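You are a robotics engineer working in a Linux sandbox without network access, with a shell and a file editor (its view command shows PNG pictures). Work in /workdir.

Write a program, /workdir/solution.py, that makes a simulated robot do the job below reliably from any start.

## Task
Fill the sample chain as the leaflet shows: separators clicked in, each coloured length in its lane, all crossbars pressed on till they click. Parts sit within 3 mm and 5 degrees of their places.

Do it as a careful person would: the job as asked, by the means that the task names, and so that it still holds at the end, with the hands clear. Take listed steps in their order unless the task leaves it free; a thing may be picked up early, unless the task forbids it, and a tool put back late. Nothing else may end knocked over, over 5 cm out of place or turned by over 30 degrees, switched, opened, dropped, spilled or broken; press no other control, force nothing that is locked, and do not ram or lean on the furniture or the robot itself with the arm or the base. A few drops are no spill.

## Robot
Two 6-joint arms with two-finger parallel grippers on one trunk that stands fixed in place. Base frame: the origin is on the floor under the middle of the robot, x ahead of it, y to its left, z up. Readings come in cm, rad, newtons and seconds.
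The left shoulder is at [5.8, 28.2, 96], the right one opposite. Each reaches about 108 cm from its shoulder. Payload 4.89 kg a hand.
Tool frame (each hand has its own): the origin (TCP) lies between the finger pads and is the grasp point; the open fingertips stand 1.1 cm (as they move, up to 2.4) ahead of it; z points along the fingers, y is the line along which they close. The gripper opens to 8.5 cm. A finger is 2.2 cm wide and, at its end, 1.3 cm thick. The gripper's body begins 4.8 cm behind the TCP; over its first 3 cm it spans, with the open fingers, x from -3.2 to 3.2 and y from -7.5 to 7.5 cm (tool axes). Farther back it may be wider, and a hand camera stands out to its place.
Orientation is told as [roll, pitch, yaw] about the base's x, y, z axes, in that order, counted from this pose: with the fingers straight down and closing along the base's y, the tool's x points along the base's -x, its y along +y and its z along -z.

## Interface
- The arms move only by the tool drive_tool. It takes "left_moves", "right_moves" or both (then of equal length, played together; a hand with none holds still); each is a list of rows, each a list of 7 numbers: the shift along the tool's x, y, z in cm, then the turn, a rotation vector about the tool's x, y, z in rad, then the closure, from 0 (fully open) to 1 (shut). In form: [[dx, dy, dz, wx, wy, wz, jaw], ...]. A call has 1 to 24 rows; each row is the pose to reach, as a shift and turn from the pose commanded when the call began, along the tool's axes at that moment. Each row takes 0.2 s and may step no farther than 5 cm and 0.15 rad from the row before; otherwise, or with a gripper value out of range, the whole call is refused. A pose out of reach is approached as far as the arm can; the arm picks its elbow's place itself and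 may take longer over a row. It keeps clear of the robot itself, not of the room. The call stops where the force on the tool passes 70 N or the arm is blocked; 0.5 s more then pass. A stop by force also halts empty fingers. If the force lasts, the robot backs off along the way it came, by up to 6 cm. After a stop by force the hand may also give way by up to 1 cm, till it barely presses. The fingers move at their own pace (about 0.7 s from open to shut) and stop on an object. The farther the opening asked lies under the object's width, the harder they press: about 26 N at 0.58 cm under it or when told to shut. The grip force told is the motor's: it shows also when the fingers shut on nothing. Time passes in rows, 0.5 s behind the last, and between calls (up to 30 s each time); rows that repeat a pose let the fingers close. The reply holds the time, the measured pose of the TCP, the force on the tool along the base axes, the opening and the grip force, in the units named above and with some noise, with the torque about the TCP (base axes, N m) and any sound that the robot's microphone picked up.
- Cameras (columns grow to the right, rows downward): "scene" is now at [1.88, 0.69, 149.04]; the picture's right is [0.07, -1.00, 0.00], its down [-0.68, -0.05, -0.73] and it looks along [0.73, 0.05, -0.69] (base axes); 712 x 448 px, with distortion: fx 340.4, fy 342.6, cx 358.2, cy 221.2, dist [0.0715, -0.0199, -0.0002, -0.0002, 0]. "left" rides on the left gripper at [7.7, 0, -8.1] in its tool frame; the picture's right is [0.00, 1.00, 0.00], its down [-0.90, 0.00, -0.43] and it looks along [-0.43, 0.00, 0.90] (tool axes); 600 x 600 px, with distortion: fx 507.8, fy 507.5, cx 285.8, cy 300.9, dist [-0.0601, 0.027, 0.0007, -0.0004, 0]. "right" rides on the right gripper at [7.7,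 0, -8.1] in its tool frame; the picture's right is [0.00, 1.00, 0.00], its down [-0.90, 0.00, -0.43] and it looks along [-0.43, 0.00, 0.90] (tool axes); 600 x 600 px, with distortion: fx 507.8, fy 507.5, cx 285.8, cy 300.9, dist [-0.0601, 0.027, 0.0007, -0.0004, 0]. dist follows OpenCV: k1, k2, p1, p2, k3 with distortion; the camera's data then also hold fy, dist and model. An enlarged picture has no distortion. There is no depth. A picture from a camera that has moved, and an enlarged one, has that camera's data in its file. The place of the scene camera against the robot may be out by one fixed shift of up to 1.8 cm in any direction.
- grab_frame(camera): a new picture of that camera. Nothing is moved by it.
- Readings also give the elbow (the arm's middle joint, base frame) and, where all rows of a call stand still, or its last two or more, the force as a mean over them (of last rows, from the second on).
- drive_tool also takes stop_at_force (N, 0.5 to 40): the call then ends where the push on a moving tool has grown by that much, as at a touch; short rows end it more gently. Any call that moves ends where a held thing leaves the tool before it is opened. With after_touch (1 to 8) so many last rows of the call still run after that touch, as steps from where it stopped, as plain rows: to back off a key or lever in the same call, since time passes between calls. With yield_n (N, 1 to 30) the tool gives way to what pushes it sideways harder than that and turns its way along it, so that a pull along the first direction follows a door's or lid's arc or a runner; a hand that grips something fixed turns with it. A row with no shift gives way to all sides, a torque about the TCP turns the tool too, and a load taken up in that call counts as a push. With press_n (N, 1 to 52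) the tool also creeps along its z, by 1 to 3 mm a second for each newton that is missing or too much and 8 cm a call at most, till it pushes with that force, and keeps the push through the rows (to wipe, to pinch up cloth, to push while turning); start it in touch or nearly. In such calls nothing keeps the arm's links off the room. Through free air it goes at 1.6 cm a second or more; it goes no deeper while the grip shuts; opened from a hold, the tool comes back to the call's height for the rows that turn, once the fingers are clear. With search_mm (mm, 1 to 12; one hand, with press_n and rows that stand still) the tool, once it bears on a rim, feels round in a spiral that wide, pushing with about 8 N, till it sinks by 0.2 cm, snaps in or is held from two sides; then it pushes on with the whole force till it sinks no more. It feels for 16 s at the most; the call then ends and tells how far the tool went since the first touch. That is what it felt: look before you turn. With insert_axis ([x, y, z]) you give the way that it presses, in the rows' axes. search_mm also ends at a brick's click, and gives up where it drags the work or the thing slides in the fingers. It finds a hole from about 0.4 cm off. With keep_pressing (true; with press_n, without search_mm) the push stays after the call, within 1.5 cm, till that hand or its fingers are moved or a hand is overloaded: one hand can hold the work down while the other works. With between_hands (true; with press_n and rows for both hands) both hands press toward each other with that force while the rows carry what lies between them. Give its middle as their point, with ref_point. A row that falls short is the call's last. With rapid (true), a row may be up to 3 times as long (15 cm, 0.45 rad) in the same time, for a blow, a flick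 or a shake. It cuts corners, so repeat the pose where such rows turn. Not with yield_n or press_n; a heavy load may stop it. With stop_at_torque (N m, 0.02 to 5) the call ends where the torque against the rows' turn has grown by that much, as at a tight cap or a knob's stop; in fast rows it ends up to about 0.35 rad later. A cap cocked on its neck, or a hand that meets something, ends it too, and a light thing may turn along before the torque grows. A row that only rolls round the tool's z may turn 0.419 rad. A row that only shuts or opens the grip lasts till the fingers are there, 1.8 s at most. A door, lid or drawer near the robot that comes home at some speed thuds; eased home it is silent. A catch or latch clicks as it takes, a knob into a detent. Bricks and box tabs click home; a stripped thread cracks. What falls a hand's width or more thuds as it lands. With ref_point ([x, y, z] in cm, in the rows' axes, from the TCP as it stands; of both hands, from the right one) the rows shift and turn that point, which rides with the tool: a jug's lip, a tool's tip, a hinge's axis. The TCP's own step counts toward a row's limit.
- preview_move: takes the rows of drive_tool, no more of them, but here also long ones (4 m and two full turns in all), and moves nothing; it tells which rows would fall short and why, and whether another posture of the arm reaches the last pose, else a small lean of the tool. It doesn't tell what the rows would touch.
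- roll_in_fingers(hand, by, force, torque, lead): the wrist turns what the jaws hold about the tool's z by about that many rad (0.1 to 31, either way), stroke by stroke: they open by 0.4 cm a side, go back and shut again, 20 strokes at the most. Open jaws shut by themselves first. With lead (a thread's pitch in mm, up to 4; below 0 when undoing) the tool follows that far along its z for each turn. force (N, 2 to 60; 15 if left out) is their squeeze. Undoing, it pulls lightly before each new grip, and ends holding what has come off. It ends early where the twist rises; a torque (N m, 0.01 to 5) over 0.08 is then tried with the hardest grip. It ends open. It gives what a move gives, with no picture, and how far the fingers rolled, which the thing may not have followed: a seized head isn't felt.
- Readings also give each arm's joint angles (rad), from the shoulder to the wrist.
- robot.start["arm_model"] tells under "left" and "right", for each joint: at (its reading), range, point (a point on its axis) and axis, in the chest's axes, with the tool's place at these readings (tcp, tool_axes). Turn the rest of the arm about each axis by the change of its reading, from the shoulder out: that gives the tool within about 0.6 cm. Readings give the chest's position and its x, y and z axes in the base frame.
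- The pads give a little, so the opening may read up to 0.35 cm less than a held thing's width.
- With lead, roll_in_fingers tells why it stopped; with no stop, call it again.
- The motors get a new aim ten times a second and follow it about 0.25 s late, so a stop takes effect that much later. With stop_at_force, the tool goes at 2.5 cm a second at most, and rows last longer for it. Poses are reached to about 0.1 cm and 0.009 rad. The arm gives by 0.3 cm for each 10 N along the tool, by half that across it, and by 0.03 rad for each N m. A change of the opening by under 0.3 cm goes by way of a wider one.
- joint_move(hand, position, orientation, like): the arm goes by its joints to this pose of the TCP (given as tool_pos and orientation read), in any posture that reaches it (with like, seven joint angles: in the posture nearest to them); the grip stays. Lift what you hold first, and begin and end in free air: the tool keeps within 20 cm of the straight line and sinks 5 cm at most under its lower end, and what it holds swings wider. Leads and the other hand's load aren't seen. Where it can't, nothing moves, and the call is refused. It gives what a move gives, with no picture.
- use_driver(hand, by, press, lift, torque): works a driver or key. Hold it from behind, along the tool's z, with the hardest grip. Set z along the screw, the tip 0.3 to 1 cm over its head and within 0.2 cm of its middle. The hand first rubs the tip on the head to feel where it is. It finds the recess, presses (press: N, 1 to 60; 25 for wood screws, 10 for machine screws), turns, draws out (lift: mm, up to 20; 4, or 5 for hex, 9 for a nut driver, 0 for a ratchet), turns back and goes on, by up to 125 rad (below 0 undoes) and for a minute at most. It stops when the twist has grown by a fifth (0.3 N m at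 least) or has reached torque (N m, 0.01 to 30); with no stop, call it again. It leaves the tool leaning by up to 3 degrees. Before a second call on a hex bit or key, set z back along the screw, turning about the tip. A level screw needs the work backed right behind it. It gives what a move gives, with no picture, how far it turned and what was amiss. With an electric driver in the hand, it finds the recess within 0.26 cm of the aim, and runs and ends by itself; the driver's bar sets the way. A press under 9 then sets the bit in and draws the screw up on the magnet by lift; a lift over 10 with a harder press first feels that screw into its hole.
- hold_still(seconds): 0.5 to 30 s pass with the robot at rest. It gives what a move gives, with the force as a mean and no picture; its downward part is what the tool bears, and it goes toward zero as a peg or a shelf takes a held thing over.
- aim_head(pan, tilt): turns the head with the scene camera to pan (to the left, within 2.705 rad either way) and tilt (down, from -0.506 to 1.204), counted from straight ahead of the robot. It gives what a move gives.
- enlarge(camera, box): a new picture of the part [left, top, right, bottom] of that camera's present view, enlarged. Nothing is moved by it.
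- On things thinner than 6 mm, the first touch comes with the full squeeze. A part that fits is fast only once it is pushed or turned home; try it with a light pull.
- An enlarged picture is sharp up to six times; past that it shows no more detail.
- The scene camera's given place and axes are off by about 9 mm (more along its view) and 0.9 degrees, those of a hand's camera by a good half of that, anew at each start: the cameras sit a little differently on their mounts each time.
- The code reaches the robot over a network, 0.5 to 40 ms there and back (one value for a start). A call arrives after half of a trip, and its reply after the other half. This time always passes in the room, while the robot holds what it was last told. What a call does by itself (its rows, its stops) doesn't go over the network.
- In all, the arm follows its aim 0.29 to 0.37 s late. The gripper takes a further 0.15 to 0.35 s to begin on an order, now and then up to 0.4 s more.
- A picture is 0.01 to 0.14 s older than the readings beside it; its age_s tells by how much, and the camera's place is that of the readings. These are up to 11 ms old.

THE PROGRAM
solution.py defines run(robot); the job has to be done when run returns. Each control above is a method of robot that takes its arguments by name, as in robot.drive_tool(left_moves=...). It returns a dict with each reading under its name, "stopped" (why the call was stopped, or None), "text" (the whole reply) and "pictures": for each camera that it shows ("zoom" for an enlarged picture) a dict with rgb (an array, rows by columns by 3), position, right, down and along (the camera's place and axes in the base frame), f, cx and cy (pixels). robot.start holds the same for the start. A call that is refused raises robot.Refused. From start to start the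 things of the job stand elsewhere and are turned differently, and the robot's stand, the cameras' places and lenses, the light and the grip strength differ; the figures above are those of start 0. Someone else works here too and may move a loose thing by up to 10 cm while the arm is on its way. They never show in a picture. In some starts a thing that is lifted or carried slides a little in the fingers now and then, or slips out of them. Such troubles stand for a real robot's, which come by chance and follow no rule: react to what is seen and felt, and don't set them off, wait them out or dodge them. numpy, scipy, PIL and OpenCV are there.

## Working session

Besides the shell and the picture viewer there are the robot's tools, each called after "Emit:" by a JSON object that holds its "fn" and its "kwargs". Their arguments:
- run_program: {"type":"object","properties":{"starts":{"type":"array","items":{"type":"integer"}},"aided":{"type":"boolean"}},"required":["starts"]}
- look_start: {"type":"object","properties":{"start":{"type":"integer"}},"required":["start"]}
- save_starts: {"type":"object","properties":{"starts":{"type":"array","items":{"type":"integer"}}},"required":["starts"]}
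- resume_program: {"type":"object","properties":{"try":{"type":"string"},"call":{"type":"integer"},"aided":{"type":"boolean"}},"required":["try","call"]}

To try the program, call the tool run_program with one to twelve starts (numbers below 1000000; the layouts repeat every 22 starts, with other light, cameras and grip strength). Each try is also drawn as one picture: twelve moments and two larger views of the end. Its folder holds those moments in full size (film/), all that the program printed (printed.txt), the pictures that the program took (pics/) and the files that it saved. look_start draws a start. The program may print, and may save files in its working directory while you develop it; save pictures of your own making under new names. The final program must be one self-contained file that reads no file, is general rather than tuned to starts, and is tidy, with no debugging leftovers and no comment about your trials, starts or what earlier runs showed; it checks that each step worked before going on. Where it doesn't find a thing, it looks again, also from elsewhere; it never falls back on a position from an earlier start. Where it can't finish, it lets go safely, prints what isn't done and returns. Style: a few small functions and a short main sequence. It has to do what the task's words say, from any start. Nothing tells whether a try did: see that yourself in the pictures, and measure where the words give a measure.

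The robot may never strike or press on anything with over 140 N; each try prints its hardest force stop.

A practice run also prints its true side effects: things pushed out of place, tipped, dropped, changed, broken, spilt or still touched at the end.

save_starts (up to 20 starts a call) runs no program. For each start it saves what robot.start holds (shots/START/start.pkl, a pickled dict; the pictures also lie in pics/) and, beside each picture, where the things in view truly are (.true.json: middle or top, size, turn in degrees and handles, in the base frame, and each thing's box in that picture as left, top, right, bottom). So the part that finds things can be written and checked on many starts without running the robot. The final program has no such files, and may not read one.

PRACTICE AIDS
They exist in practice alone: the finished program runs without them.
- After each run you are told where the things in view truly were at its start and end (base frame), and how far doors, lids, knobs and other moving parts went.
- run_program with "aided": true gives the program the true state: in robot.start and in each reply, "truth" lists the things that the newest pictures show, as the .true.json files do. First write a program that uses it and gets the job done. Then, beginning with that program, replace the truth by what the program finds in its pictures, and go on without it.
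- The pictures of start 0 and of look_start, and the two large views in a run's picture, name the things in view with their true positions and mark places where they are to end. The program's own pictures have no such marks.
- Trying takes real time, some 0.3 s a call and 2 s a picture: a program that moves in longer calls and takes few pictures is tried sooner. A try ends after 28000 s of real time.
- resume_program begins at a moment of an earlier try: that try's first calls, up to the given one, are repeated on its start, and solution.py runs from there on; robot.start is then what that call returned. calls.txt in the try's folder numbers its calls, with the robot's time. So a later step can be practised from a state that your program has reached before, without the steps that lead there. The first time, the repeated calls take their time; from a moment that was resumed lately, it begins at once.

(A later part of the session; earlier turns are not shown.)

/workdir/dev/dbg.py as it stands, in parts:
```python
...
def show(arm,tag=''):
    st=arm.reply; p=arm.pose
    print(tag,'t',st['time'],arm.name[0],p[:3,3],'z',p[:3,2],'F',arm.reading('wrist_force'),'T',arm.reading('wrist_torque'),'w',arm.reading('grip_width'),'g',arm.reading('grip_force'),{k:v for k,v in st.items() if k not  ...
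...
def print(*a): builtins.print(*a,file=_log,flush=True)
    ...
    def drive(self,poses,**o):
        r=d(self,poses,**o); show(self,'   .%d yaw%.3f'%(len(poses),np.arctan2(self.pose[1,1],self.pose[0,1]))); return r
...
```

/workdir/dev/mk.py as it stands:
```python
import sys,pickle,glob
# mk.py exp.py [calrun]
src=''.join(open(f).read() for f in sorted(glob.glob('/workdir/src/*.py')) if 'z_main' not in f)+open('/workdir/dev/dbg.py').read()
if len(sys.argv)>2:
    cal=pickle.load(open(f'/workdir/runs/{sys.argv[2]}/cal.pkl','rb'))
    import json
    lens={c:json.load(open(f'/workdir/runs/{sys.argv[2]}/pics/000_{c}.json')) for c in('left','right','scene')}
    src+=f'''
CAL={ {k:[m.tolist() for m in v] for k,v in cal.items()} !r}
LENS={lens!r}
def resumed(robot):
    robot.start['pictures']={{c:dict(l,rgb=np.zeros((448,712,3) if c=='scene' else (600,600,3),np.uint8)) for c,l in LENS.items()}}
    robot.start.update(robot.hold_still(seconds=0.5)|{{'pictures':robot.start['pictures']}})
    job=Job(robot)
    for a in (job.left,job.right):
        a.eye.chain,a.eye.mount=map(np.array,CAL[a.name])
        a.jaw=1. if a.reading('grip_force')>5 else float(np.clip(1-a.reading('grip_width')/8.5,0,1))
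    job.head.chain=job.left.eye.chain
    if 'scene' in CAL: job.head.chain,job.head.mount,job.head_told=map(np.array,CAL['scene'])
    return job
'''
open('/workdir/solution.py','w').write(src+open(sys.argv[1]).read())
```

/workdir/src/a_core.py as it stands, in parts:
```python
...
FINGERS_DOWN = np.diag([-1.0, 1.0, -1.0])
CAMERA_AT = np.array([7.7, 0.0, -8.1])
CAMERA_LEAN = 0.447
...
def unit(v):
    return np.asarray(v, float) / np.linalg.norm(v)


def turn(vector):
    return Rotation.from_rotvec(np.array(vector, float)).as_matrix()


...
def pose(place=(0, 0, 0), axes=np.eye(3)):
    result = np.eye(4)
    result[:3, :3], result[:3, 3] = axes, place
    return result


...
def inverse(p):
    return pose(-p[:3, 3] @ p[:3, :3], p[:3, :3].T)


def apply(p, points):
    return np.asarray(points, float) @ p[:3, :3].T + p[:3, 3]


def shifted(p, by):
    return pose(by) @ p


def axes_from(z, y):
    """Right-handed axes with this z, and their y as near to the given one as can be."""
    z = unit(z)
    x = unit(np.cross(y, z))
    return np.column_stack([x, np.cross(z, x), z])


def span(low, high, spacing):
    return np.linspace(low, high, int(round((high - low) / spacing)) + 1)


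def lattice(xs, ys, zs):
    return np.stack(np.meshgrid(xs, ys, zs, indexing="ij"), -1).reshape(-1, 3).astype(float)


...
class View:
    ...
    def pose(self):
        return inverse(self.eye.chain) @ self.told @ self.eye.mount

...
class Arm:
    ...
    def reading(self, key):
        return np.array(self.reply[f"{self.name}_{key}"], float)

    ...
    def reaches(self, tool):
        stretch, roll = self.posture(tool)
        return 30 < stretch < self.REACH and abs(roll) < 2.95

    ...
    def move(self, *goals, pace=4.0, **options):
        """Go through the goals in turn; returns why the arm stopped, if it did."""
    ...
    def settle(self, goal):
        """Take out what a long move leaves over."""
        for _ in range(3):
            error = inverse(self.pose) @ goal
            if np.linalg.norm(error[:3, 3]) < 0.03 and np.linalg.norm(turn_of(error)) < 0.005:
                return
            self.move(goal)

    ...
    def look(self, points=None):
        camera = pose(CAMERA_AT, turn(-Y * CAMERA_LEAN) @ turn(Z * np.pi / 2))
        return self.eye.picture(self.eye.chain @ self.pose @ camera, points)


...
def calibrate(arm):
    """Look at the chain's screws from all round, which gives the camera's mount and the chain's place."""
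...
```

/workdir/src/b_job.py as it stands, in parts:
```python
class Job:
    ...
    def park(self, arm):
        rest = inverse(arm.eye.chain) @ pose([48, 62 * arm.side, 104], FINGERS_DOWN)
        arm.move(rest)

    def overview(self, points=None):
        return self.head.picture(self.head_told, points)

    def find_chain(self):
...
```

```bash
cd /workdir && cat > dev/e8.py <<'E'
def vantage(arm, target, sight, distance):
    best=None
    now=arm.pose
    for slant in span(0,.9,.15):
      for az in span(0,6.02,.262):
        along=turn(Z*az)@turn(-Y*slant)@-Z
        for roll in span(0,5.76,.524):
            axes=axes_from(along,turn(Z*roll)@Y)@turn(Y*CAMERA_LEAN)
            if axes[2,2]>-.65: continue
            tool=pose(target-distance*along-axes@CAMERA_AT,axes)
            cost=8*np.linalg.norm(along-sight)+(1+axes[2,2])*3+.2*np.linalg.norm(axes-now[:3,:3])
            if (best is None or cost<best[0]) and tool[2,3]>9.5 and apply(arm.eye.chain,target-distance*along)[0]<104 and arm.reaches(tool): best=cost,tool
        if slant==0: break
    return best and best[1]
def tr(robot,arm,cam='scene'):
    T=robot.grab_frame(camera=cam)['truth']
    return [(t['name'],apply(inverse(arm.eye.chain),t['centre'])*[1,1,0]+Z*(t['centre'][2]-74),t['yaw'],t['tilt']) for t in T]
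def dump(T,key=''):
    print('   T',' | '.join(f"{n[:5]} {c[0]:.1f} {c[1]:.1f} {c[2]:.1f} y{y:.0f} t{t:.0f}" for n,c,y,t in sorted(T,key=lambda t:(t[0],t[1][1])) if key in n))
def run(robot):
    job=Job(robot); job.find_chain(); a=job.right; log=[]
    def keep(v,tag): log.append((tag,dict(rgb=v.rgb,f=v.f,cx=v.centre[0],cy=v.centre[1],position=v.told[:3,3],right=v.told[:3,0],down=v.told[:3,1],along=v.told[:3,2]),v.eye.name))
    def save(): pickle.dump((log,{a.name:(a.eye.chain,a.eye.mount) for a in (job.left,job.right)}),open('views.pkl','wb'))
    for tag,p in (('o_chain',lattice([-9,9],[-20,20],[0,5])),('o_bars',lattice([-20,33],[-58,0],[0])),('o_cab',lattice([-8,33],[-32,32],[0])),('o_stand',lattice([-15,20],[15,48],[0]))): keep(job.overview(p),tag)
    T=tr(robot,a); dump(T); log.append(('truth',robot.grab_frame(camera='scene')['truth'],''))
    calibrate(a)
    for k,(n,c,yaw,tilt) in enumerate(t for t in T if t[0]=='crossbar'):
        w=turn(Z*np.radians(yaw))@X
        for j,s in enumerate((unit(w*.8-Z),unit(-w*.8-Z),-Z)):
            t=vantage(a,c,s,25)
            if t is None: continue
            a.move(shifted(t,Z*3),t,t); keep(a.look(c+lattice([-6,6],[-6,6],[0])),f'bar{k}_{j}')
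    job.park(a); dump(tr(robot,a)); a=job.left; calibrate(a); 
    pickle.dump({a.name:(a.eye.chain,a.eye.mount) for a in (job.left,job.right)},open('cal.pkl','wb'))
    T=tr(robot,a); dump(T)
    c=np.mean([t[1] for t in T if t[0]=='separator'],0)
    for j,s in enumerate((-Z,unit(X*.7-Z))):
        t=vantage(a,c,s,26); a.move(t,t); keep(a.look(c+lattice([-8,8],[-8,8],[0])),f'stand_{j}')
    save()
    slots=[np.array([x,y,0]) for y in (5.6,-5.6) for x in (0,2.6,-2.6)]
    blocked=any('sample' in t[0] and abs(t[1][0])<5 for t in T)
    seps=[t for t in tr(robot,a,'left') if t[0]=='separator']
    def grasp(c,yaw,up):
        for tl in (0,.2,-.2,.4,-.4,.6,-.6):
          for f in (0,np.pi):
            ax=turn(Z*(yaw+f))@turn(Y*tl)@FINGERS_DOWN
            yield pose(c-up*ax[:,2],ax)
    if not blocked:
      for k,((n,c,yaw,tilt),slot) in enumerate(zip(seps,slots)):
        yaw=np.radians(yaw+90); yaw=(yaw+np.pi/2)%np.pi-np.pi/2
        p=pose([c[0],c[1],3.9],turn(Z*yaw)); q=pose(slot+Z*4.3)
        g=next(g for g in grasp(p[:3,3]-Z*1.1,yaw,1.9) if a.reaches(g) and a.reaches(q@inverse(p)@g)); grip=inverse(p)@g
        a.jaw=1-3.2/8.5; a.move(shifted(g,Z*10),shifted(g,Z*5),shifted(g,Z*5)); keep(a.look(c+lattice([-4,4],[-4,4],[0])),f'sep{k}_hover'); dump(tr(robot,a,'left'),'separator')
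        if a.move(shifted(g,Z*2.5)) or a.move(g,stop_at_force=6): show(a,'BLOCKED')
        a.jaw=1.; a.move(a.pose,a.pose,a.pose); show(a,'shut')
        grip=inverse(p)@a.pose; grip[1,3]=0; t=q@grip
        a.move(shifted(g,Z*2),shifted(g,Z*7),shifted(t,Z*7),shifted(t,Z*3)); show(a,'carried')
        if a.reading('grip_width')<1.5: print('LOST'); dump(tr(robot,a)); a.jaw=0; a.move(shifted(a.pose,Z*12)); keep(a.look(),'lost'); continue
        keep(a.look(apply(a.pose@inverse(grip),lattice([-2,2],[-3,3],[-4,0]))),f'sep{k}_held'); log.append((f'sep{k}_tool',a.pose,grip)); dump([x for x in tr(robot,a,'left') if x[1][2]>4],'separator')
        a.move(shifted(t,Z*.9)); a.settle(shifted(t,Z*.9))
        a.drive([a.pose]*4,press_n=14,search_mm=4,insert_axis=(a.pose[:3,:3].T@-Z).tolist()); show(a,'search'); print(a.reply['text'][:300].replace('\n',' / ')); print('   rel',(a.pose@inverse(grip))[:3,3]-q[:3,3])
        a.jaw=1-3.2/8.5; a.move(a.pose,a.pose); a.move(shifted(t,Z*8))
    T=tr(robot,a); dump(T)
    for name,x,r in (('green',3.9,.6),('orange',-3.9,.8),('grey',1.3,.7),('blue',-1.3,.6)):
        a.jaw=0
        c=next((t for t in T if name in t[0]),None)
        if c is None: continue
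        n,c,yaw,tilt=c; u=turn(Z*np.radians(yaw))@X
        for j,e in enumerate((9,-9)):
            t=vantage(a,c+e*u,-Z,28)
            if t is not None: a.move(t,t); keep(a.look(),f'{name}_{j}')
        if blocked: continue
        yaw=(np.radians(yaw))%np.pi
        p=pose(c,turn(Z*yaw)); q=pose([x,0,5.6],turn(Z*np.pi/2))
        gs=[p@pose(axes=turn(X*tl)@turn(Z*f)@FINGERS_DOWN)@pose([0,0,-1.9]) for tl in (0,.39,-.39) for f in (0,np.pi)]
        g=next((g for g in gs if a.reaches(g) and a.reaches(q@inverse(p)@g)),None)
        if g is None: print('no grip',name); continue
        t=q@inverse(p)@g; up=g@pose([0,0,-5]); a.jaw=1-(2*r+1)/8.5
        a.move(up,up); keep(a.look(),f'{name}_hover'); dump(tr(robot,a,'left'),'sample')
        if a.move(g,stop_at_force=6): show(a,'BLOCKED')
        a.jaw=1.; a.move(a.pose,a.pose,a.pose); show(a,'shut')
        a.move(shifted(g,Z*6),shifted(t,Z*2.5),t); show(a,'carried'); dump(tr(robot,a,'left'),name)
        a.jaw=1-(2*r+1)/8.5; a.move(a.pose,a.pose); a.move(shifted(t,Z*10))
    job.park(a); dump(tr(robot,a)); keep(job.overview(lattice([-9,9],[-20,20],[0,5])),'o_end'); save()
E
python3 dev/mk.py dev/e8.py
```

```text
(no output)
```

Emit:
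{"fn": "run_program", "kwargs": {"starts": [0,2,3,4,7,8,12,13,14,15,18,19], "aided": true}}

```text
start 0: the program ran to its end; ended at 327 s after 219 calls; force stops 0; side effects: none; picture: runs/011_start0/film.png
truly, at the start (base frame, cm): orange servo cable sample middle [93.2, 15.4, 76.2], turned -79.0 degrees; blue air hose sample middle [102.2, 5.1, 76.0], turned -81.0 degrees; grey control cable sample middle [98.7, 4.5, 76.1], turned -81.0 degrees; green encoder cable sample middle [91.6, 3.4, 76.0], turned -81.0 degrees; separator middle [75.3, 37.9, 76.3], turned -120.0 degrees; separator middle [72.5, 33.1, 76.3], turned -120.0 degrees; separator middle [79.2, 35.7, 76.3], turned -120.0 degrees; separator middle [76.4, 30.8, 76.3], turned -120.0 degrees; separator middle [83.1, 33.4, 76.3], turned -120.0 degrees; separator middle [80.3, 28.6, 76.3], turned -120.0 degrees; crossbar middle [72.5, -27.4, 75.4], turned 19.0 degrees; crossbar middle [102.4, -27.1, 74.6], turned -120.0 degrees; crossbar middle [80.7, -27.0, 75.7], turned 33.0 degrees; crossbar middle [78.2, -8.1, 75.6], turned -2.0 degrees; crossbar middle [88.7, -25.7, 75.7], turned 27.0 degrees; separator stand middle [77.8, 33.2, 74.6], turned -120.0 degrees
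truly, at the end (base frame, cm): orange servo cable sample middle [74.8, 4.8, 76.4], turned -90.0 degrees; blue air hose sample middle [102.2, 5.1, 76.0], turned -80.0 degrees; grey control cable sample middle [98.6, 4.5, 76.1], turned -80.0 degrees; green encoder cable sample middle [82.8, 4.9, 76.2], turned -90.0 degrees; separator middle [78.5, 10.6, 76.7], turned -89.0 degrees; separator middle [81.1, 10.6, 76.7], turned -90.0 degrees; separator middle [75.9, 10.6, 76.7], turned -89.0 degrees; separator middle [78.5, -0.6, 76.7], turned -91.0 degrees; separator middle [81.1, -0.6, 76.7], turned -90.0 degrees; separator middle [75.9, -0.6, 76.7], turned -90.0 degrees; crossbar middle [72.5, -27.4, 75.4], turned 19.0 degrees; crossbar middle [102.4, -27.1, 74.6], turned -120.0 degrees; crossbar middle [80.7, -27.0, 75.7], turned 33.0 degrees; crossbar middle [78.2, -8.1, 75.6], turned -2.0 degrees; crossbar middle [88.7, -25.7, 75.7], turned 27.0 degrees

start 2: the program ran to its end; ended at 175 s after 104 calls; force stops 0; side effects: none; picture: runs/011_start2/film.png
truly, at the start (base frame, cm): orange servo cable sample middle [72.2, 0.0, 76.4], turned 93.0 degrees; blue air hose sample middle [96.1, 11.2, 76.0], turned -91.0 degrees; grey control cable sample middle [92.5, 11.2, 76.1], turned -91.0 degrees; green encoder cable sample middle [85.3, 11.3, 76.0], turned -91.0 degrees; separator middle [70.5, 35.0, 76.3], turned -86.0 degrees; separator middle [70.9, 29.4, 76.3], turned -86.0 degrees; separator middle [75.0, 35.3, 76.3], turned -86.0 degrees; separator middle [75.4, 29.7, 76.3], turned -86.0 degrees; separator middle [79.5, 35.6, 76.3], turned -86.0 degrees; separator middle [79.9, 30.0, 76.3], turned -86.0 degrees; crossbar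 middle [64.1, -15.3, 74.9], turned 176.0 degrees; crossbar middle [76.0, -29.3, 75.7], turned 170.0 degrees; crossbar middle [88.5, -37.5, 74.6], turned 135.0 degrees; crossbar middle [102.2, -23.9, 74.6], turned 110.0 degrees; crossbar middle [88.5, -22.8, 75.5], turned -19.0 degrees; separator stand middle [75.2, 32.5, 74.6], turned -86.0 degrees
truly, at the end (base frame, cm): orange servo cable sample middle [72.2, 0.0, 76.4], turned 93.0 degrees; blue air hose sample middle [96.1, 11.2, 76.0], turned -91.0 degrees; grey control cable sample middle [92.5, 11.2, 76.1], turned -91.0 degrees; green encoder cable sample middle [85.3, 11.3, 76.0], turned -91.0 degrees; separator middle [70.5, 35.0, 76.3], turned -86.0 degrees; separator middle [70.9, 29.4, 76.3], turned -86.0 degrees; separator middle [75.0, 35.3, 76.3], turned -86.0 degrees; separator middle [75.4, 29.7, 76.3], turned -86.0 degrees; separator middle [79.5, 35.6, 76.3], turned -86.0 degrees; separator middle [79.9, 30.0, 76.3], turned -86.0 degrees; crossbar middle [64.1, -15.3, 74.9], turned 176.0 degrees; crossbar middle [76.0, -29.3, 75.7], turned 170.0 degrees; crossbar middle [88.5, -37.5, 74.6], turned 135.0 degrees; crossbar middle [102.2, -23.9, 74.6], turned 110.0 degrees; crossbar middle [88.5, -22.8, 75.5], turned -19.0 degrees

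start 3: the program ran to its end; ended at 323 s after 228 calls; force stops 0; side effects: none; picture: runs/011_start3/film.png
truly, at the start (base frame, cm): orange servo cable sample middle [96.5, 15.6, 76.2], turned -99.0 degrees; blue air hose sample middle [103.6, 14.5, 76.0], turned -99.0 degrees; grey control cable sample middle [100.1, 15.1, 76.1], turned -99.0 degrees; green encoder cable sample middle [93.0, 16.1, 76.0], turned -99.0 degrees; separator middle [71.5, 40.6, 76.3], turned -99.0 degrees; separator middle [70.6, 35.1, 76.3], turned -99.0 degrees; separator middle [76.0, 39.8, 76.3], turned -99.0 degrees; separator middle [75.0, 34.3, 76.3], turned -99.0 degrees; separator middle [80.4, 39.1, 76.3], turned -99.0 degrees; separator middle [79.5, 33.6, 76.3], turned -99.0 degrees; crossbar middle [74.2, -14.7, 74.8], turned -101.0 degrees; crossbar middle [69.9, -37.3, 74.6], turned -153.0 degrees; crossbar middle [81.0, -35.9, 75.2], turned 155.0 degrees; crossbar middle [88.6, -21.0, 75.4], turned 155.0 degrees; crossbar middle [105.8, -10.5, 74.6], turned 3.0 degrees; separator stand middle [75.5, 37.1, 74.6], turned -99.0 degrees
truly, at the end (base frame, cm): orange servo cable sample middle [74.8, 5.2, 76.4], turned -89.0 degrees; blue air hose sample middle [103.6, 14.5, 76.0], turned -99.0 degrees; grey control cable sample middle [80.2, 4.9, 76.3], turned -90.0 degrees; green encoder cable sample middle [82.3, 5.3, 76.2], turned -90.0 degrees; separator middle [78.5, 10.6, 76.7], turned -90.0 degrees; separator middle [81.1, 10.6, 76.7], turned -91.0 degrees; separator middle [75.9, 10.6, 76.7], turned -91.0 degrees; separator middle [78.5, -0.6, 76.7], turned -90.0 degrees; separator middle [81.1, -0.6, 76.7], turned -90.0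 degrees; separator middle [75.9, -0.6, 76.7], turned -90.0 degrees; crossbar middle [74.2, -14.7, 74.8], turned -101.0 degrees; crossbar middle [69.9, -37.3, 74.6], turned -153.0 degrees; crossbar middle [81.0, -35.9, 75.2], turned 155.0 degrees; crossbar middle [88.6, -21.0, 75.4], turned 155.0 degrees; crossbar middle [105.8, -10.5, 74.6], turned 3.0 degrees

start 4: the program ran to its end; ended at 316 s after 225 calls; force stops 0; side effects: none; picture: runs/011_start4/film.png
truly, at the start (base frame, cm): orange servo cable sample middle [88.2, 7.5, 76.2], turned -89.0 degrees; blue air hose sample middle [95.4, 7.6, 76.0], turned -89.0 degrees; grey control cable sample middle [100.8, -0.4, 74.7], turned -91.0 degrees; green encoder cable sample middle [84.6, 7.4, 76.0], turned -89.0 degrees; separator middle [67.3, 41.3, 76.3], turned -87.0 degrees; separator middle [67.7, 35.7, 76.3], turned -87.0 degrees; separator middle [71.8, 41.5, 76.3], turned -87.0 degrees; separator middle [72.1, 35.9, 76.3], turned -87.0 degrees; separator middle [76.3, 41.8, 76.3], turned -87.0 degrees; separator middle [76.6, 36.2, 76.3], turned -87.0 degrees; crossbar middle [67.6, -13.6, 75.2], turned 107.0 degrees; crossbar middle [81.9, -37.2, 74.6], turned 149.0 degrees; crossbar middle [64.4, -25.8, 74.6], turned -25.0 degrees; crossbar middle [88.1, -18.2, 74.6], turned -110.0 degrees; crossbar middle [97.4, -34.4, 74.6], turned 150.0 degrees; separator stand middle [72.0, 38.7, 74.6], turned -87.0 degrees
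truly, at the end (base frame, cm): orange servo cable sample middle [69.4, 5.0, 76.4], turned -90.0 degrees; blue air hose sample middle [71.8, 5.0, 76.5], turned -91.0 degrees; grey control cable sample middle [100.8, -0.4, 74.7], turned -91.0 degrees; green encoder cable sample middle [76.9, 5.1, 76.2], turned -90.0 degrees; separator middle [73.5, 10.6, 76.7], turned -90.0 degrees; separator middle [76.1, 10.6, 76.7], turned -90.0 degrees; separator middle [70.9, 10.6, 76.7], turned -90.0 degrees; separator middle [73.5, -0.6, 76.7], turned -90.0 degrees; separator middle [76.1, -0.6, 76.7], turned -89.0 degrees; separator middle [70.9, -0.6, 76.7], turned -89.0 degrees; crossbar middle [67.4, -14.2, 75.2], turned 108.0 degrees; crossbar middle [81.9, -37.2, 74.6], turned 149.0 degrees; crossbar middle [64.4, -25.8, 74.6], turned -25.0 degrees; crossbar middle [88.1, -18.2, 74.6], turned -110.0 degrees; crossbar middle [97.4, -34.4, 74.6], turned 150.0 degrees; separator stand middle [72.0, 38.7, 74.6], turned -87.0 degrees

start 7: the program ran to its end; ended at 337 s after 235 calls; force stops 0; side effects: none; picture: runs/011_start7/film.png
truly, at the start (base frame, cm): orange servo cable sample middle [92.8, 13.6, 76.2], turned -91.0 degrees; blue air hose sample middle [100.0, 13.5, 76.0], turned -91.0 degrees; grey control cable sample middle [96.4, 13.6, 76.1], turned -91.0 degrees; green encoder cable sample middle [89.2, 13.7, 76.0], turned -91.0 degrees; separator middle [69.8, 48.4, 76.3], turned -56.0 degrees; separator middle [73.0, 43.8, 76.3], turned -56.0 degrees; separator middle [73.5, 50.9, 76.3], turned -56.0 degrees; separator middle [76.7, 46.3, 76.3], turned -56.0 degrees; separator middle [77.3, 53.5, 76.3], turned -56.0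 degrees; separator middle [80.4, 48.8, 76.3], turned -56.0 degrees; crossbar middle [95.8, -10.7, 74.6], turned -151.0 degrees; crossbar middle [61.5, -6.4, 74.6], turned -5.0 degrees; crossbar middle [81.9, -23.1, 75.7], turned 177.0 degrees; crossbar middle [74.4, -4.5, 75.2], turned -108.0 degrees; crossbar middle [102.3, -20.2, 74.6], turned -92.0 degrees; separator stand middle [75.1, 48.6, 74.6], turned -56.0 degrees
truly, at the end (base frame, cm): orange servo cable sample middle [69.7, 15.2, 76.4], turned -89.0 degrees; blue air hose sample middle [72.3, 15.1, 76.2], turned -90.0 degrees; grey control cable sample middle [74.5, 14.8, 76.3], turned -90.0 degrees; green encoder cable sample middle [77.3, 15.5, 76.2], turned -90.0 degrees; separator middle [73.5, 20.6, 76.7], turned -89.0 degrees; separator middle [76.1, 20.6, 76.7], turned -90.0 degrees; separator middle [70.9, 20.6, 76.7], turned -90.0 degrees; separator middle [73.5, 9.4, 76.7], turned -90.0 degrees; separator middle [76.1, 9.4, 76.7], turned -90.0 degrees; separator middle [70.9, 9.4, 76.7], turned -90.0 degrees; crossbar middle [95.8, -10.7, 74.6], turned -151.0 degrees; crossbar middle [61.5, -6.4, 74.6], turned -5.0 degrees; crossbar middle [81.9, -23.1, 75.7], turned 177.0 degrees; crossbar middle [74.4, -6.0, 74.6], turned -76.0 degrees; crossbar middle [102.3, -20.2, 74.6], turned -92.0 degrees; separator stand middle [75.1, 48.6, 74.6], turned -56.0 degrees

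start 8: the program ran to its end; ended at 332 s after 234 calls; force stops 0; side effects: none; picture: runs/011_start8/film.png
truly, at the start (base frame, cm): orange servo cable sample middle [90.3, 1.5, 76.2], turned -104.0 degrees; blue air hose sample middle [97.3, -0.2, 76.0], turned -104.0 degrees; grey control cable sample middle [93.8, 0.6, 76.1], turned -104.0 degrees; green encoder cable sample middle [86.8, 2.3, 76.0], turned -104.0 degrees; separator middle [69.7, 37.4, 76.3], turned -103.0 degrees; separator middle [68.4, 31.9, 76.3], turned -103.0 degrees; separator middle [74.1, 36.4, 76.3], turned -103.0 degrees; separator middle [72.8, 30.9, 76.3], turned -103.0 degrees; separator middle [78.4, 35.4, 76.3], turned -103.0 degrees; separator middle [77.2, 29.9, 76.3], turned -103.0 degrees; crossbar middle [65.8, -24.8, 74.9], turned 91.0 degrees; crossbar middle [98.0, -25.8, 74.6], turned -126.0 degrees; crossbar middle [71.9, -30.1, 75.1], turned -102.0 degrees; crossbar middle [86.1, -41.7, 74.6], turned -113.0 degrees; crossbar middle [87.5, -29.9, 75.7], turned -1.0 degrees; separator stand middle [73.4, 33.6, 74.6], turned -103.0 degrees
truly, at the end (base frame, cm): orange servo cable sample middle [69.8, 0.0, 76.4], turned -90.0 degrees; blue air hose sample middle [72.6, 0.1, 76.2], turned -91.0 degrees; grey control cable sample middle [74.6, 0.1, 76.3], turned -88.0 degrees; green encoder cable sample middle [77.3, -0.2, 76.2], turned -90.0 degrees; separator middle [73.5, 5.6, 76.7], turned -90.0 degrees; separator middle [76.1, 5.6, 76.7], turned -90.0 degrees; separator middle [70.9, 5.6, 76.7], turned -91.0 degrees; separator middle [73.5, -5.6, 76.7], turned -90.0 degrees; separator middle [76.1, -5.6, 76.7], turned -90.0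 degrees; separator middle [70.9, -5.6, 76.7], turned -90.0 degrees; crossbar middle [65.8, -24.8, 74.9], turned 91.0 degrees; crossbar middle [98.0, -25.8, 74.6], turned -126.0 degrees; crossbar middle [71.9, -30.1, 75.1], turned -102.0 degrees; crossbar middle [86.1, -41.7, 74.6], turned -113.0 degrees; crossbar middle [87.5, -29.9, 75.7], turned -1.0 degrees

start 12: the program ran to its end; ended at 320 s after 226 calls; force stops 0; side effects: none; picture: runs/011_start12/film.png
truly, at the start (base frame, cm): orange servo cable sample middle [89.2, -6.2, 76.2], turned -101.0 degrees; blue air hose sample middle [96.2, -7.6, 76.0], turned -101.0 degrees; grey control cable sample middle [92.7, -6.9, 76.1], turned -101.0 degrees; green encoder cable sample middle [85.6, -5.5, 76.0], turned -101.0 degrees; separator middle [73.3, 31.4, 76.3], turned -123.0 degrees; separator middle [70.2, 26.7, 76.3], turned -123.0 degrees; separator middle [77.0, 28.9, 76.3], turned -123.0 degrees; separator middle [74.0, 24.2, 76.3], turned -123.0 degrees; separator middle [80.8, 26.5, 76.3], turned -123.0 degrees; separator middle [77.7, 21.8, 76.3], turned -123.0 degrees; crossbar middle [68.5, -36.5, 75.7], turned 8.0 degrees; crossbar middle [74.4, -42.4, 75.6], turned -155.0 degrees; crossbar middle [70.6, -26.2, 74.6], turned 90.0 degrees; crossbar middle [83.6, -48.4, 74.6], turned 149.0 degrees; crossbar middle [93.3, -37.7, 74.9], turned 51.0 degrees; crossbar stand middle [78.9, -37.5, 74.9], turned -81.0 degrees
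truly, at the end (base frame, cm): orange servo cable sample middle [69.6, -5.0, 76.4], turned -90.0 degrees; blue air hose sample middle [96.2, -7.6, 76.0], turned -101.0 degrees; grey control cable sample middle [75.1, -4.9, 76.3], turned -91.0 degrees; green encoder cable sample middle [77.8, -5.1, 76.2], turned -90.0 degrees; separator middle [73.5, 0.6, 76.7], turned -90.0 degrees; separator middle [76.1, 0.6, 76.7], turned -89.0 degrees; separator middle [70.9, 0.6, 76.7], turned -90.0 degrees; separator middle [73.5, -10.6, 76.7], turned -90.0 degrees; separator middle [76.1, -10.6, 76.7], turned -90.0 degrees; separator middle [70.9, -10.6, 76.7], turned -91.0 degrees; crossbar middle [68.5, -36.5, 75.7], turned 8.0 degrees; crossbar middle [74.4, -42.4, 75.6], turned -155.0 degrees; crossbar middle [70.6, -26.2, 74.6], turned 90.0 degrees; crossbar middle [83.6, -48.4, 74.6], turned 149.0 degrees; crossbar middle [93.3, -37.7, 74.9], turned 51.0 degrees

start 13: the program ran to its end; ended at 315 s after 225 calls; force stops 0; side effects: none; picture: runs/011_start13/film.png
truly, at the start (base frame, cm): orange servo cable sample middle [96.0, 20.6, 76.2], turned -83.0 degrees; blue air hose sample middle [103.2, 21.4, 76.0], turned -83.0 degrees; grey control cable sample middle [99.6, 21.0, 76.1], turned -83.0 degrees; green encoder cable sample middle [92.4, 20.2, 76.0], turned -83.0 degrees; separator middle [73.8, 49.8, 76.3], turned -98.0 degrees; separator middle [73.0, 44.3, 76.3], turned -98.0 degrees; separator middle [78.2, 49.1, 76.3], turned -98.0 degrees; separator middle [77.4, 43.6, 76.3], turned -98.0 degrees; separator middle [82.7, 48.5, 76.3], turned -98.0 degrees; separator middle [81.9, 42.9, 76.3], turned -98.0 degrees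; crossbar middle [99.1, -16.8, 75.7], turned 169.0 degrees; crossbar middle [71.8, -18.8, 74.6], turned 169.0 degrees; crossbar middle [73.4, -7.9, 74.9], turned 61.0 degrees; crossbar middle [86.8, -16.1, 75.7], turned -8.0 degrees; crossbar middle [100.4, -1.6, 74.6], turned -111.0 degrees; separator stand middle [77.8, 46.4, 74.6], turned -98.0 degrees
truly, at the end (base frame, cm): orange servo cable sample middle [74.7, 14.9, 76.4], turned -90.0 degrees; blue air hose sample middle [77.6, 15.1, 76.2], turned -90.0 degrees; grey control cable sample middle [80.2, 15.1, 76.3], turned -90.0 degrees; green encoder cable sample middle [82.4, 15.0, 76.2], turned -90.0 degrees; separator middle [72.2, 34.4, 74.9], turned 178.0 degrees; separator middle [81.1, 20.6, 76.7], turned -91.0 degrees; separator middle [75.9, 20.6, 76.7], turned -90.0 degrees; separator middle [78.5, 9.4, 76.7], turned -90.0 degrees; separator middle [81.1, 9.4, 76.7], turned -90.0 degrees; separator middle [75.9, 9.4, 76.7], turned -90.0 degrees; crossbar middle [99.1, -16.8, 75.7], turned 169.0 degrees; crossbar middle [71.8, -18.8, 74.6], turned 169.0 degrees; crossbar middle [73.4, -7.9, 74.9], turned 61.0 degrees; crossbar middle [86.8, -16.1, 75.7], turned -8.0 degrees; crossbar middle [100.4, -1.6, 74.6], turned -111.0 degrees; separator stand middle [77.8, 46.4, 74.6], turned -98.0 degrees

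start 14: the program ran to its end; ended at 335 s after 229 calls; force stops 0; side effects: none; picture: runs/011_start14/film.png
truly, at the start (base frame, cm): orange servo cable sample middle [94.2, 12.8, 76.2], turned -96.0 degrees; blue air hose sample middle [101.3, 12.0, 76.0], turned -96.0 degrees; grey control cable sample middle [97.7, 12.4, 76.1], turned -96.0 degrees; green encoder cable sample middle [90.6, 13.2, 76.0], turned -96.0 degrees; separator middle [80.0, 41.9, 76.3], turned -63.0 degrees; separator middle [82.5, 36.9, 76.3], turned -63.0 degrees; separator middle [84.0, 43.9, 76.3], turned -63.0 degrees; separator middle [86.5, 38.9, 76.3], turned -63.0 degrees; separator middle [88.0, 45.9, 76.3], turned -63.0 degrees; separator middle [90.5, 40.9, 76.3], turned -63.0 degrees; crossbar middle [67.6, -4.5, 74.6], turned -13.0 degrees; crossbar middle [84.9, -22.5, 75.7], turned 6.0 degrees; crossbar middle [74.5, -34.8, 74.6], turned 115.0 degrees; crossbar middle [76.5, -21.9, 75.7], turned -35.0 degrees; crossbar middle [100.2, -28.1, 74.9], turned -133.0 degrees; crossbar stand middle [84.6, -25.0, 74.9], turned -84.0 degrees
truly, at the end (base frame, cm): orange servo cable sample middle [74.7, 10.2, 76.4], turned -89.0 degrees; blue air hose sample middle [77.6, 10.1, 76.2], turned -91.0 degrees; grey control cable sample middle [80.3, 10.2, 76.3], turned -91.0 degrees; green encoder cable sample middle [90.6, 13.1, 76.0], turned -96.0 degrees; separator middle [78.5, 15.6, 76.7], turned -90.0 degrees; separator middle [82.9, 41.1, 74.9], turned 14.0 degrees; separator middle [75.9, 15.6, 76.7], turned -90.0 degrees; separator middle [78.5, 4.4, 76.7], turned -90.0 degrees; separator middle [81.1, 4.4, 76.7], turned -90.0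 degrees; separator middle [75.9, 4.4, 76.7], turned -90.0 degrees; crossbar middle [67.6, -4.5, 74.6], turned -13.0 degrees; crossbar middle [84.9, -22.5, 75.7], turned 6.0 degrees; crossbar middle [74.5, -34.8, 74.6], turned 115.0 degrees; crossbar middle [76.5, -21.9, 75.7], turned -35.0 degrees; crossbar middle [100.2, -28.1, 74.9], turned -133.0 degrees

start 15: the program ran to its end; ended at 346 s after 235 calls; force stops 0; side effects: none; picture: runs/011_start15/film.png
truly, at the start (base frame, cm): orange servo cable sample middle [89.5, 6.9, 76.2], turned -88.0 degrees; blue air hose sample middle [96.7, 7.1, 76.0], turned -88.0 degrees; grey control cable sample middle [101.6, 17.2, 74.7], turned -91.0 degrees; green encoder cable sample middle [85.9, 6.8, 76.0], turned -88.0 degrees; separator middle [82.8, 38.8, 76.3], turned -121.0 degrees; separator middle [79.8, 34.0, 76.3], turned -121.0 degrees; separator middle [86.6, 36.4, 76.3], turned -121.0 degrees; separator middle [83.7, 31.7, 76.3], turned -121.0 degrees; separator middle [90.4, 34.1, 76.3], turned -121.0 degrees; separator middle [87.5, 29.3, 76.3], turned -121.0 degrees; crossbar middle [64.5, -21.3, 74.6], turned 39.0 degrees; crossbar middle [77.2, -14.8, 75.2], turned 124.0 degrees; crossbar middle [80.0, -25.0, 75.7], turned 0.0 degrees; crossbar middle [85.4, -34.6, 74.9], turned 3.0 degrees; crossbar middle [98.5, -19.8, 74.6], turned 145.0 degrees; crossbar stand middle [80.0, -25.0, 74.9], turned -90.0 degrees
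truly, at the end (base frame, cm): orange servo cable sample middle [69.8, 5.1, 76.4], turned -90.0 degrees; blue air hose sample middle [72.4, 5.2, 76.2], turned -91.0 degrees; grey control cable sample middle [101.6, 17.2, 74.7], turned -91.0 degrees; green encoder cable sample middle [77.8, 5.2, 76.2], turned -90.0 degrees; separator middle [73.5, 10.6, 76.7], turned -91.0 degrees; separator middle [76.1, 10.6, 76.7], turned -90.0 degrees; separator middle [70.9, 10.6, 76.7], turned -90.0 degrees; separator middle [75.3, 2.6, 75.6], turned 106.0 degrees; separator middle [76.1, -0.6, 76.7], turned -90.0 degrees; separator middle [70.9, -0.6, 76.7], turned -90.0 degrees; crossbar middle [64.5, -21.3, 74.6], turned 39.0 degrees; crossbar middle [77.2, -14.8, 75.2], turned 124.0 degrees; crossbar middle [80.0, -25.0, 75.7], turned 0.0 degrees; crossbar middle [85.4, -34.6, 74.9], turned 3.0 degrees; crossbar middle [98.5, -19.8, 74.6], turned 145.0 degrees

start 18: the program ran to its end; ended at 330 s after 233 calls; force stops 0; side effects: none; picture: runs/011_start18/film.png
truly, at the start (base frame, cm): orange servo cable sample middle [90.8, 11.1, 76.2], turned -77.0 degrees; blue air hose sample middle [97.8, 12.7, 76.0], turned -77.0 degrees; grey control cable sample middle [94.3, 11.9, 76.1], turned -77.0 degrees; green encoder cable sample middle [87.3, 10.3, 76.0], turned -77.0 degrees; separator middle [67.8, 34.5, 76.3], turned -103.0 degrees; separator middle [66.6, 29.0, 76.3], turned -103.0 degrees; separator middle [72.2, 33.5, 76.3], turned -103.0 degrees; separator middle [71.0, 28.0, 76.3], turned -103.0 degrees; separator middle [76.6, 32.5, 76.3], turned -103.0 degrees; separator middle [75.4, 27.0, 76.3], turned -103.0 degrees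; crossbar middle [79.6, -31.6, 75.1], turned 101.0 degrees; crossbar middle [72.4, -13.8, 75.2], turned 128.0 degrees; crossbar middle [90.1, -32.0, 75.6], turned 179.0 degrees; crossbar middle [96.0, -11.5, 74.6], turned 71.0 degrees; crossbar middle [99.8, -28.2, 74.9], turned -119.0 degrees; separator stand middle [71.6, 30.7, 74.6], turned -103.0 degrees
truly, at the end (base frame, cm): orange servo cable sample middle [69.7, 4.8, 76.4], turned -90.0 degrees; blue air hose sample middle [72.4, 5.1, 76.2], turned -91.0 degrees; grey control cable sample middle [74.6, 4.8, 76.5], turned -92.0 degrees; green encoder cable sample middle [77.8, 4.5, 76.2], turned -89.0 degrees; separator middle [73.5, 10.6, 76.7], turned -90.0 degrees; separator middle [76.1, 10.6, 76.7], turned -90.0 degrees; separator middle [70.9, 10.6, 76.7], turned -90.0 degrees; separator middle [73.5, -0.6, 76.7], turned -90.0 degrees; separator middle [76.1, -0.6, 76.7], turned -90.0 degrees; separator middle [70.9, -0.6, 76.7], turned -90.0 degrees; crossbar middle [79.6, -31.6, 75.1], turned 101.0 degrees; crossbar middle [72.3, -14.3, 75.2], turned 130.0 degrees; crossbar middle [90.1, -32.0, 75.6], turned 179.0 degrees; crossbar middle [96.0, -11.5, 74.6], turned 71.0 degrees; crossbar middle [99.8, -28.2, 74.9], turned -119.0 degrees

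start 19: the program ran to its end; ended at 365 s after 232 calls; force stops 0; side effects: none; picture: runs/011_start19/film.png
truly, at the start (base frame, cm): orange servo cable sample middle [90.4, 9.0, 76.2], turned -90.0 degrees; blue air hose sample middle [97.6, 9.0, 76.0], turned -90.0 degrees; grey control cable sample middle [94.0, 9.0, 76.1], turned -90.0 degrees; green encoder cable sample middle [86.8, 9.0, 76.0], turned -90.0 degrees; separator middle [67.2, 36.4, 76.3], turned -60.0 degrees; separator middle [70.0, 31.5, 76.3], turned -60.0 degrees; separator middle [71.1, 38.6, 76.3], turned -60.0 degrees; separator middle [73.9, 33.8, 76.3], turned -60.0 degrees; separator middle [74.9, 40.9, 76.3], turned -60.0 degrees; separator middle [77.8, 36.1, 76.3], turned -60.0 degrees; crossbar middle [71.7, -29.2, 75.4], turned 137.0 degrees; crossbar middle [63.6, -15.7, 74.6], turned 11.0 degrees; crossbar middle [91.3, -34.3, 74.6], turned 121.0 degrees; crossbar middle [74.4, -3.3, 75.6], turned 3.0 degrees; crossbar middle [89.1, -17.3, 75.5], turned 133.0 degrees; crossbar stand middle [83.7, -22.6, 74.9], turned -83.0 degrees
truly, at the end (base frame, cm): orange servo cable sample middle [69.3, 4.9, 76.8], turned -90.0 degrees; blue air hose sample middle [72.4, 5.1, 76.6], turned -90.0 degrees; grey control cable sample middle [75.0, 5.0, 76.9], turned -90.0 degrees; green encoder cable sample middle [77.8, 5.0, 76.2], turned -90.0 degrees; separator middle [73.5, 10.6, 76.7], turned -90.0 degrees; separator middle [76.1, 10.6, 76.7], turned -90.0 degrees; separator middle [70.9, 10.6, 76.7], turned -90.0 degrees; separator middle [72.0, -0.3, 75.9], turned -92.0 degrees; separator middle [75.9, 2.9, 75.6], turned 1.0 degrees; separator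 middle [70.3, -0.6, 76.2], turned -90.0 degrees; crossbar middle [71.7, -29.2, 75.4], turned 137.0 degrees; crossbar middle [63.6, -15.7, 74.6], turned 11.0 degrees; crossbar middle [91.3, -34.3, 74.6], turned 121.0 degrees; crossbar middle [74.9, -3.5, 75.7], turned 4.0 degrees; crossbar middle [89.1, -17.3, 75.5], turned 133.0 degrees
```

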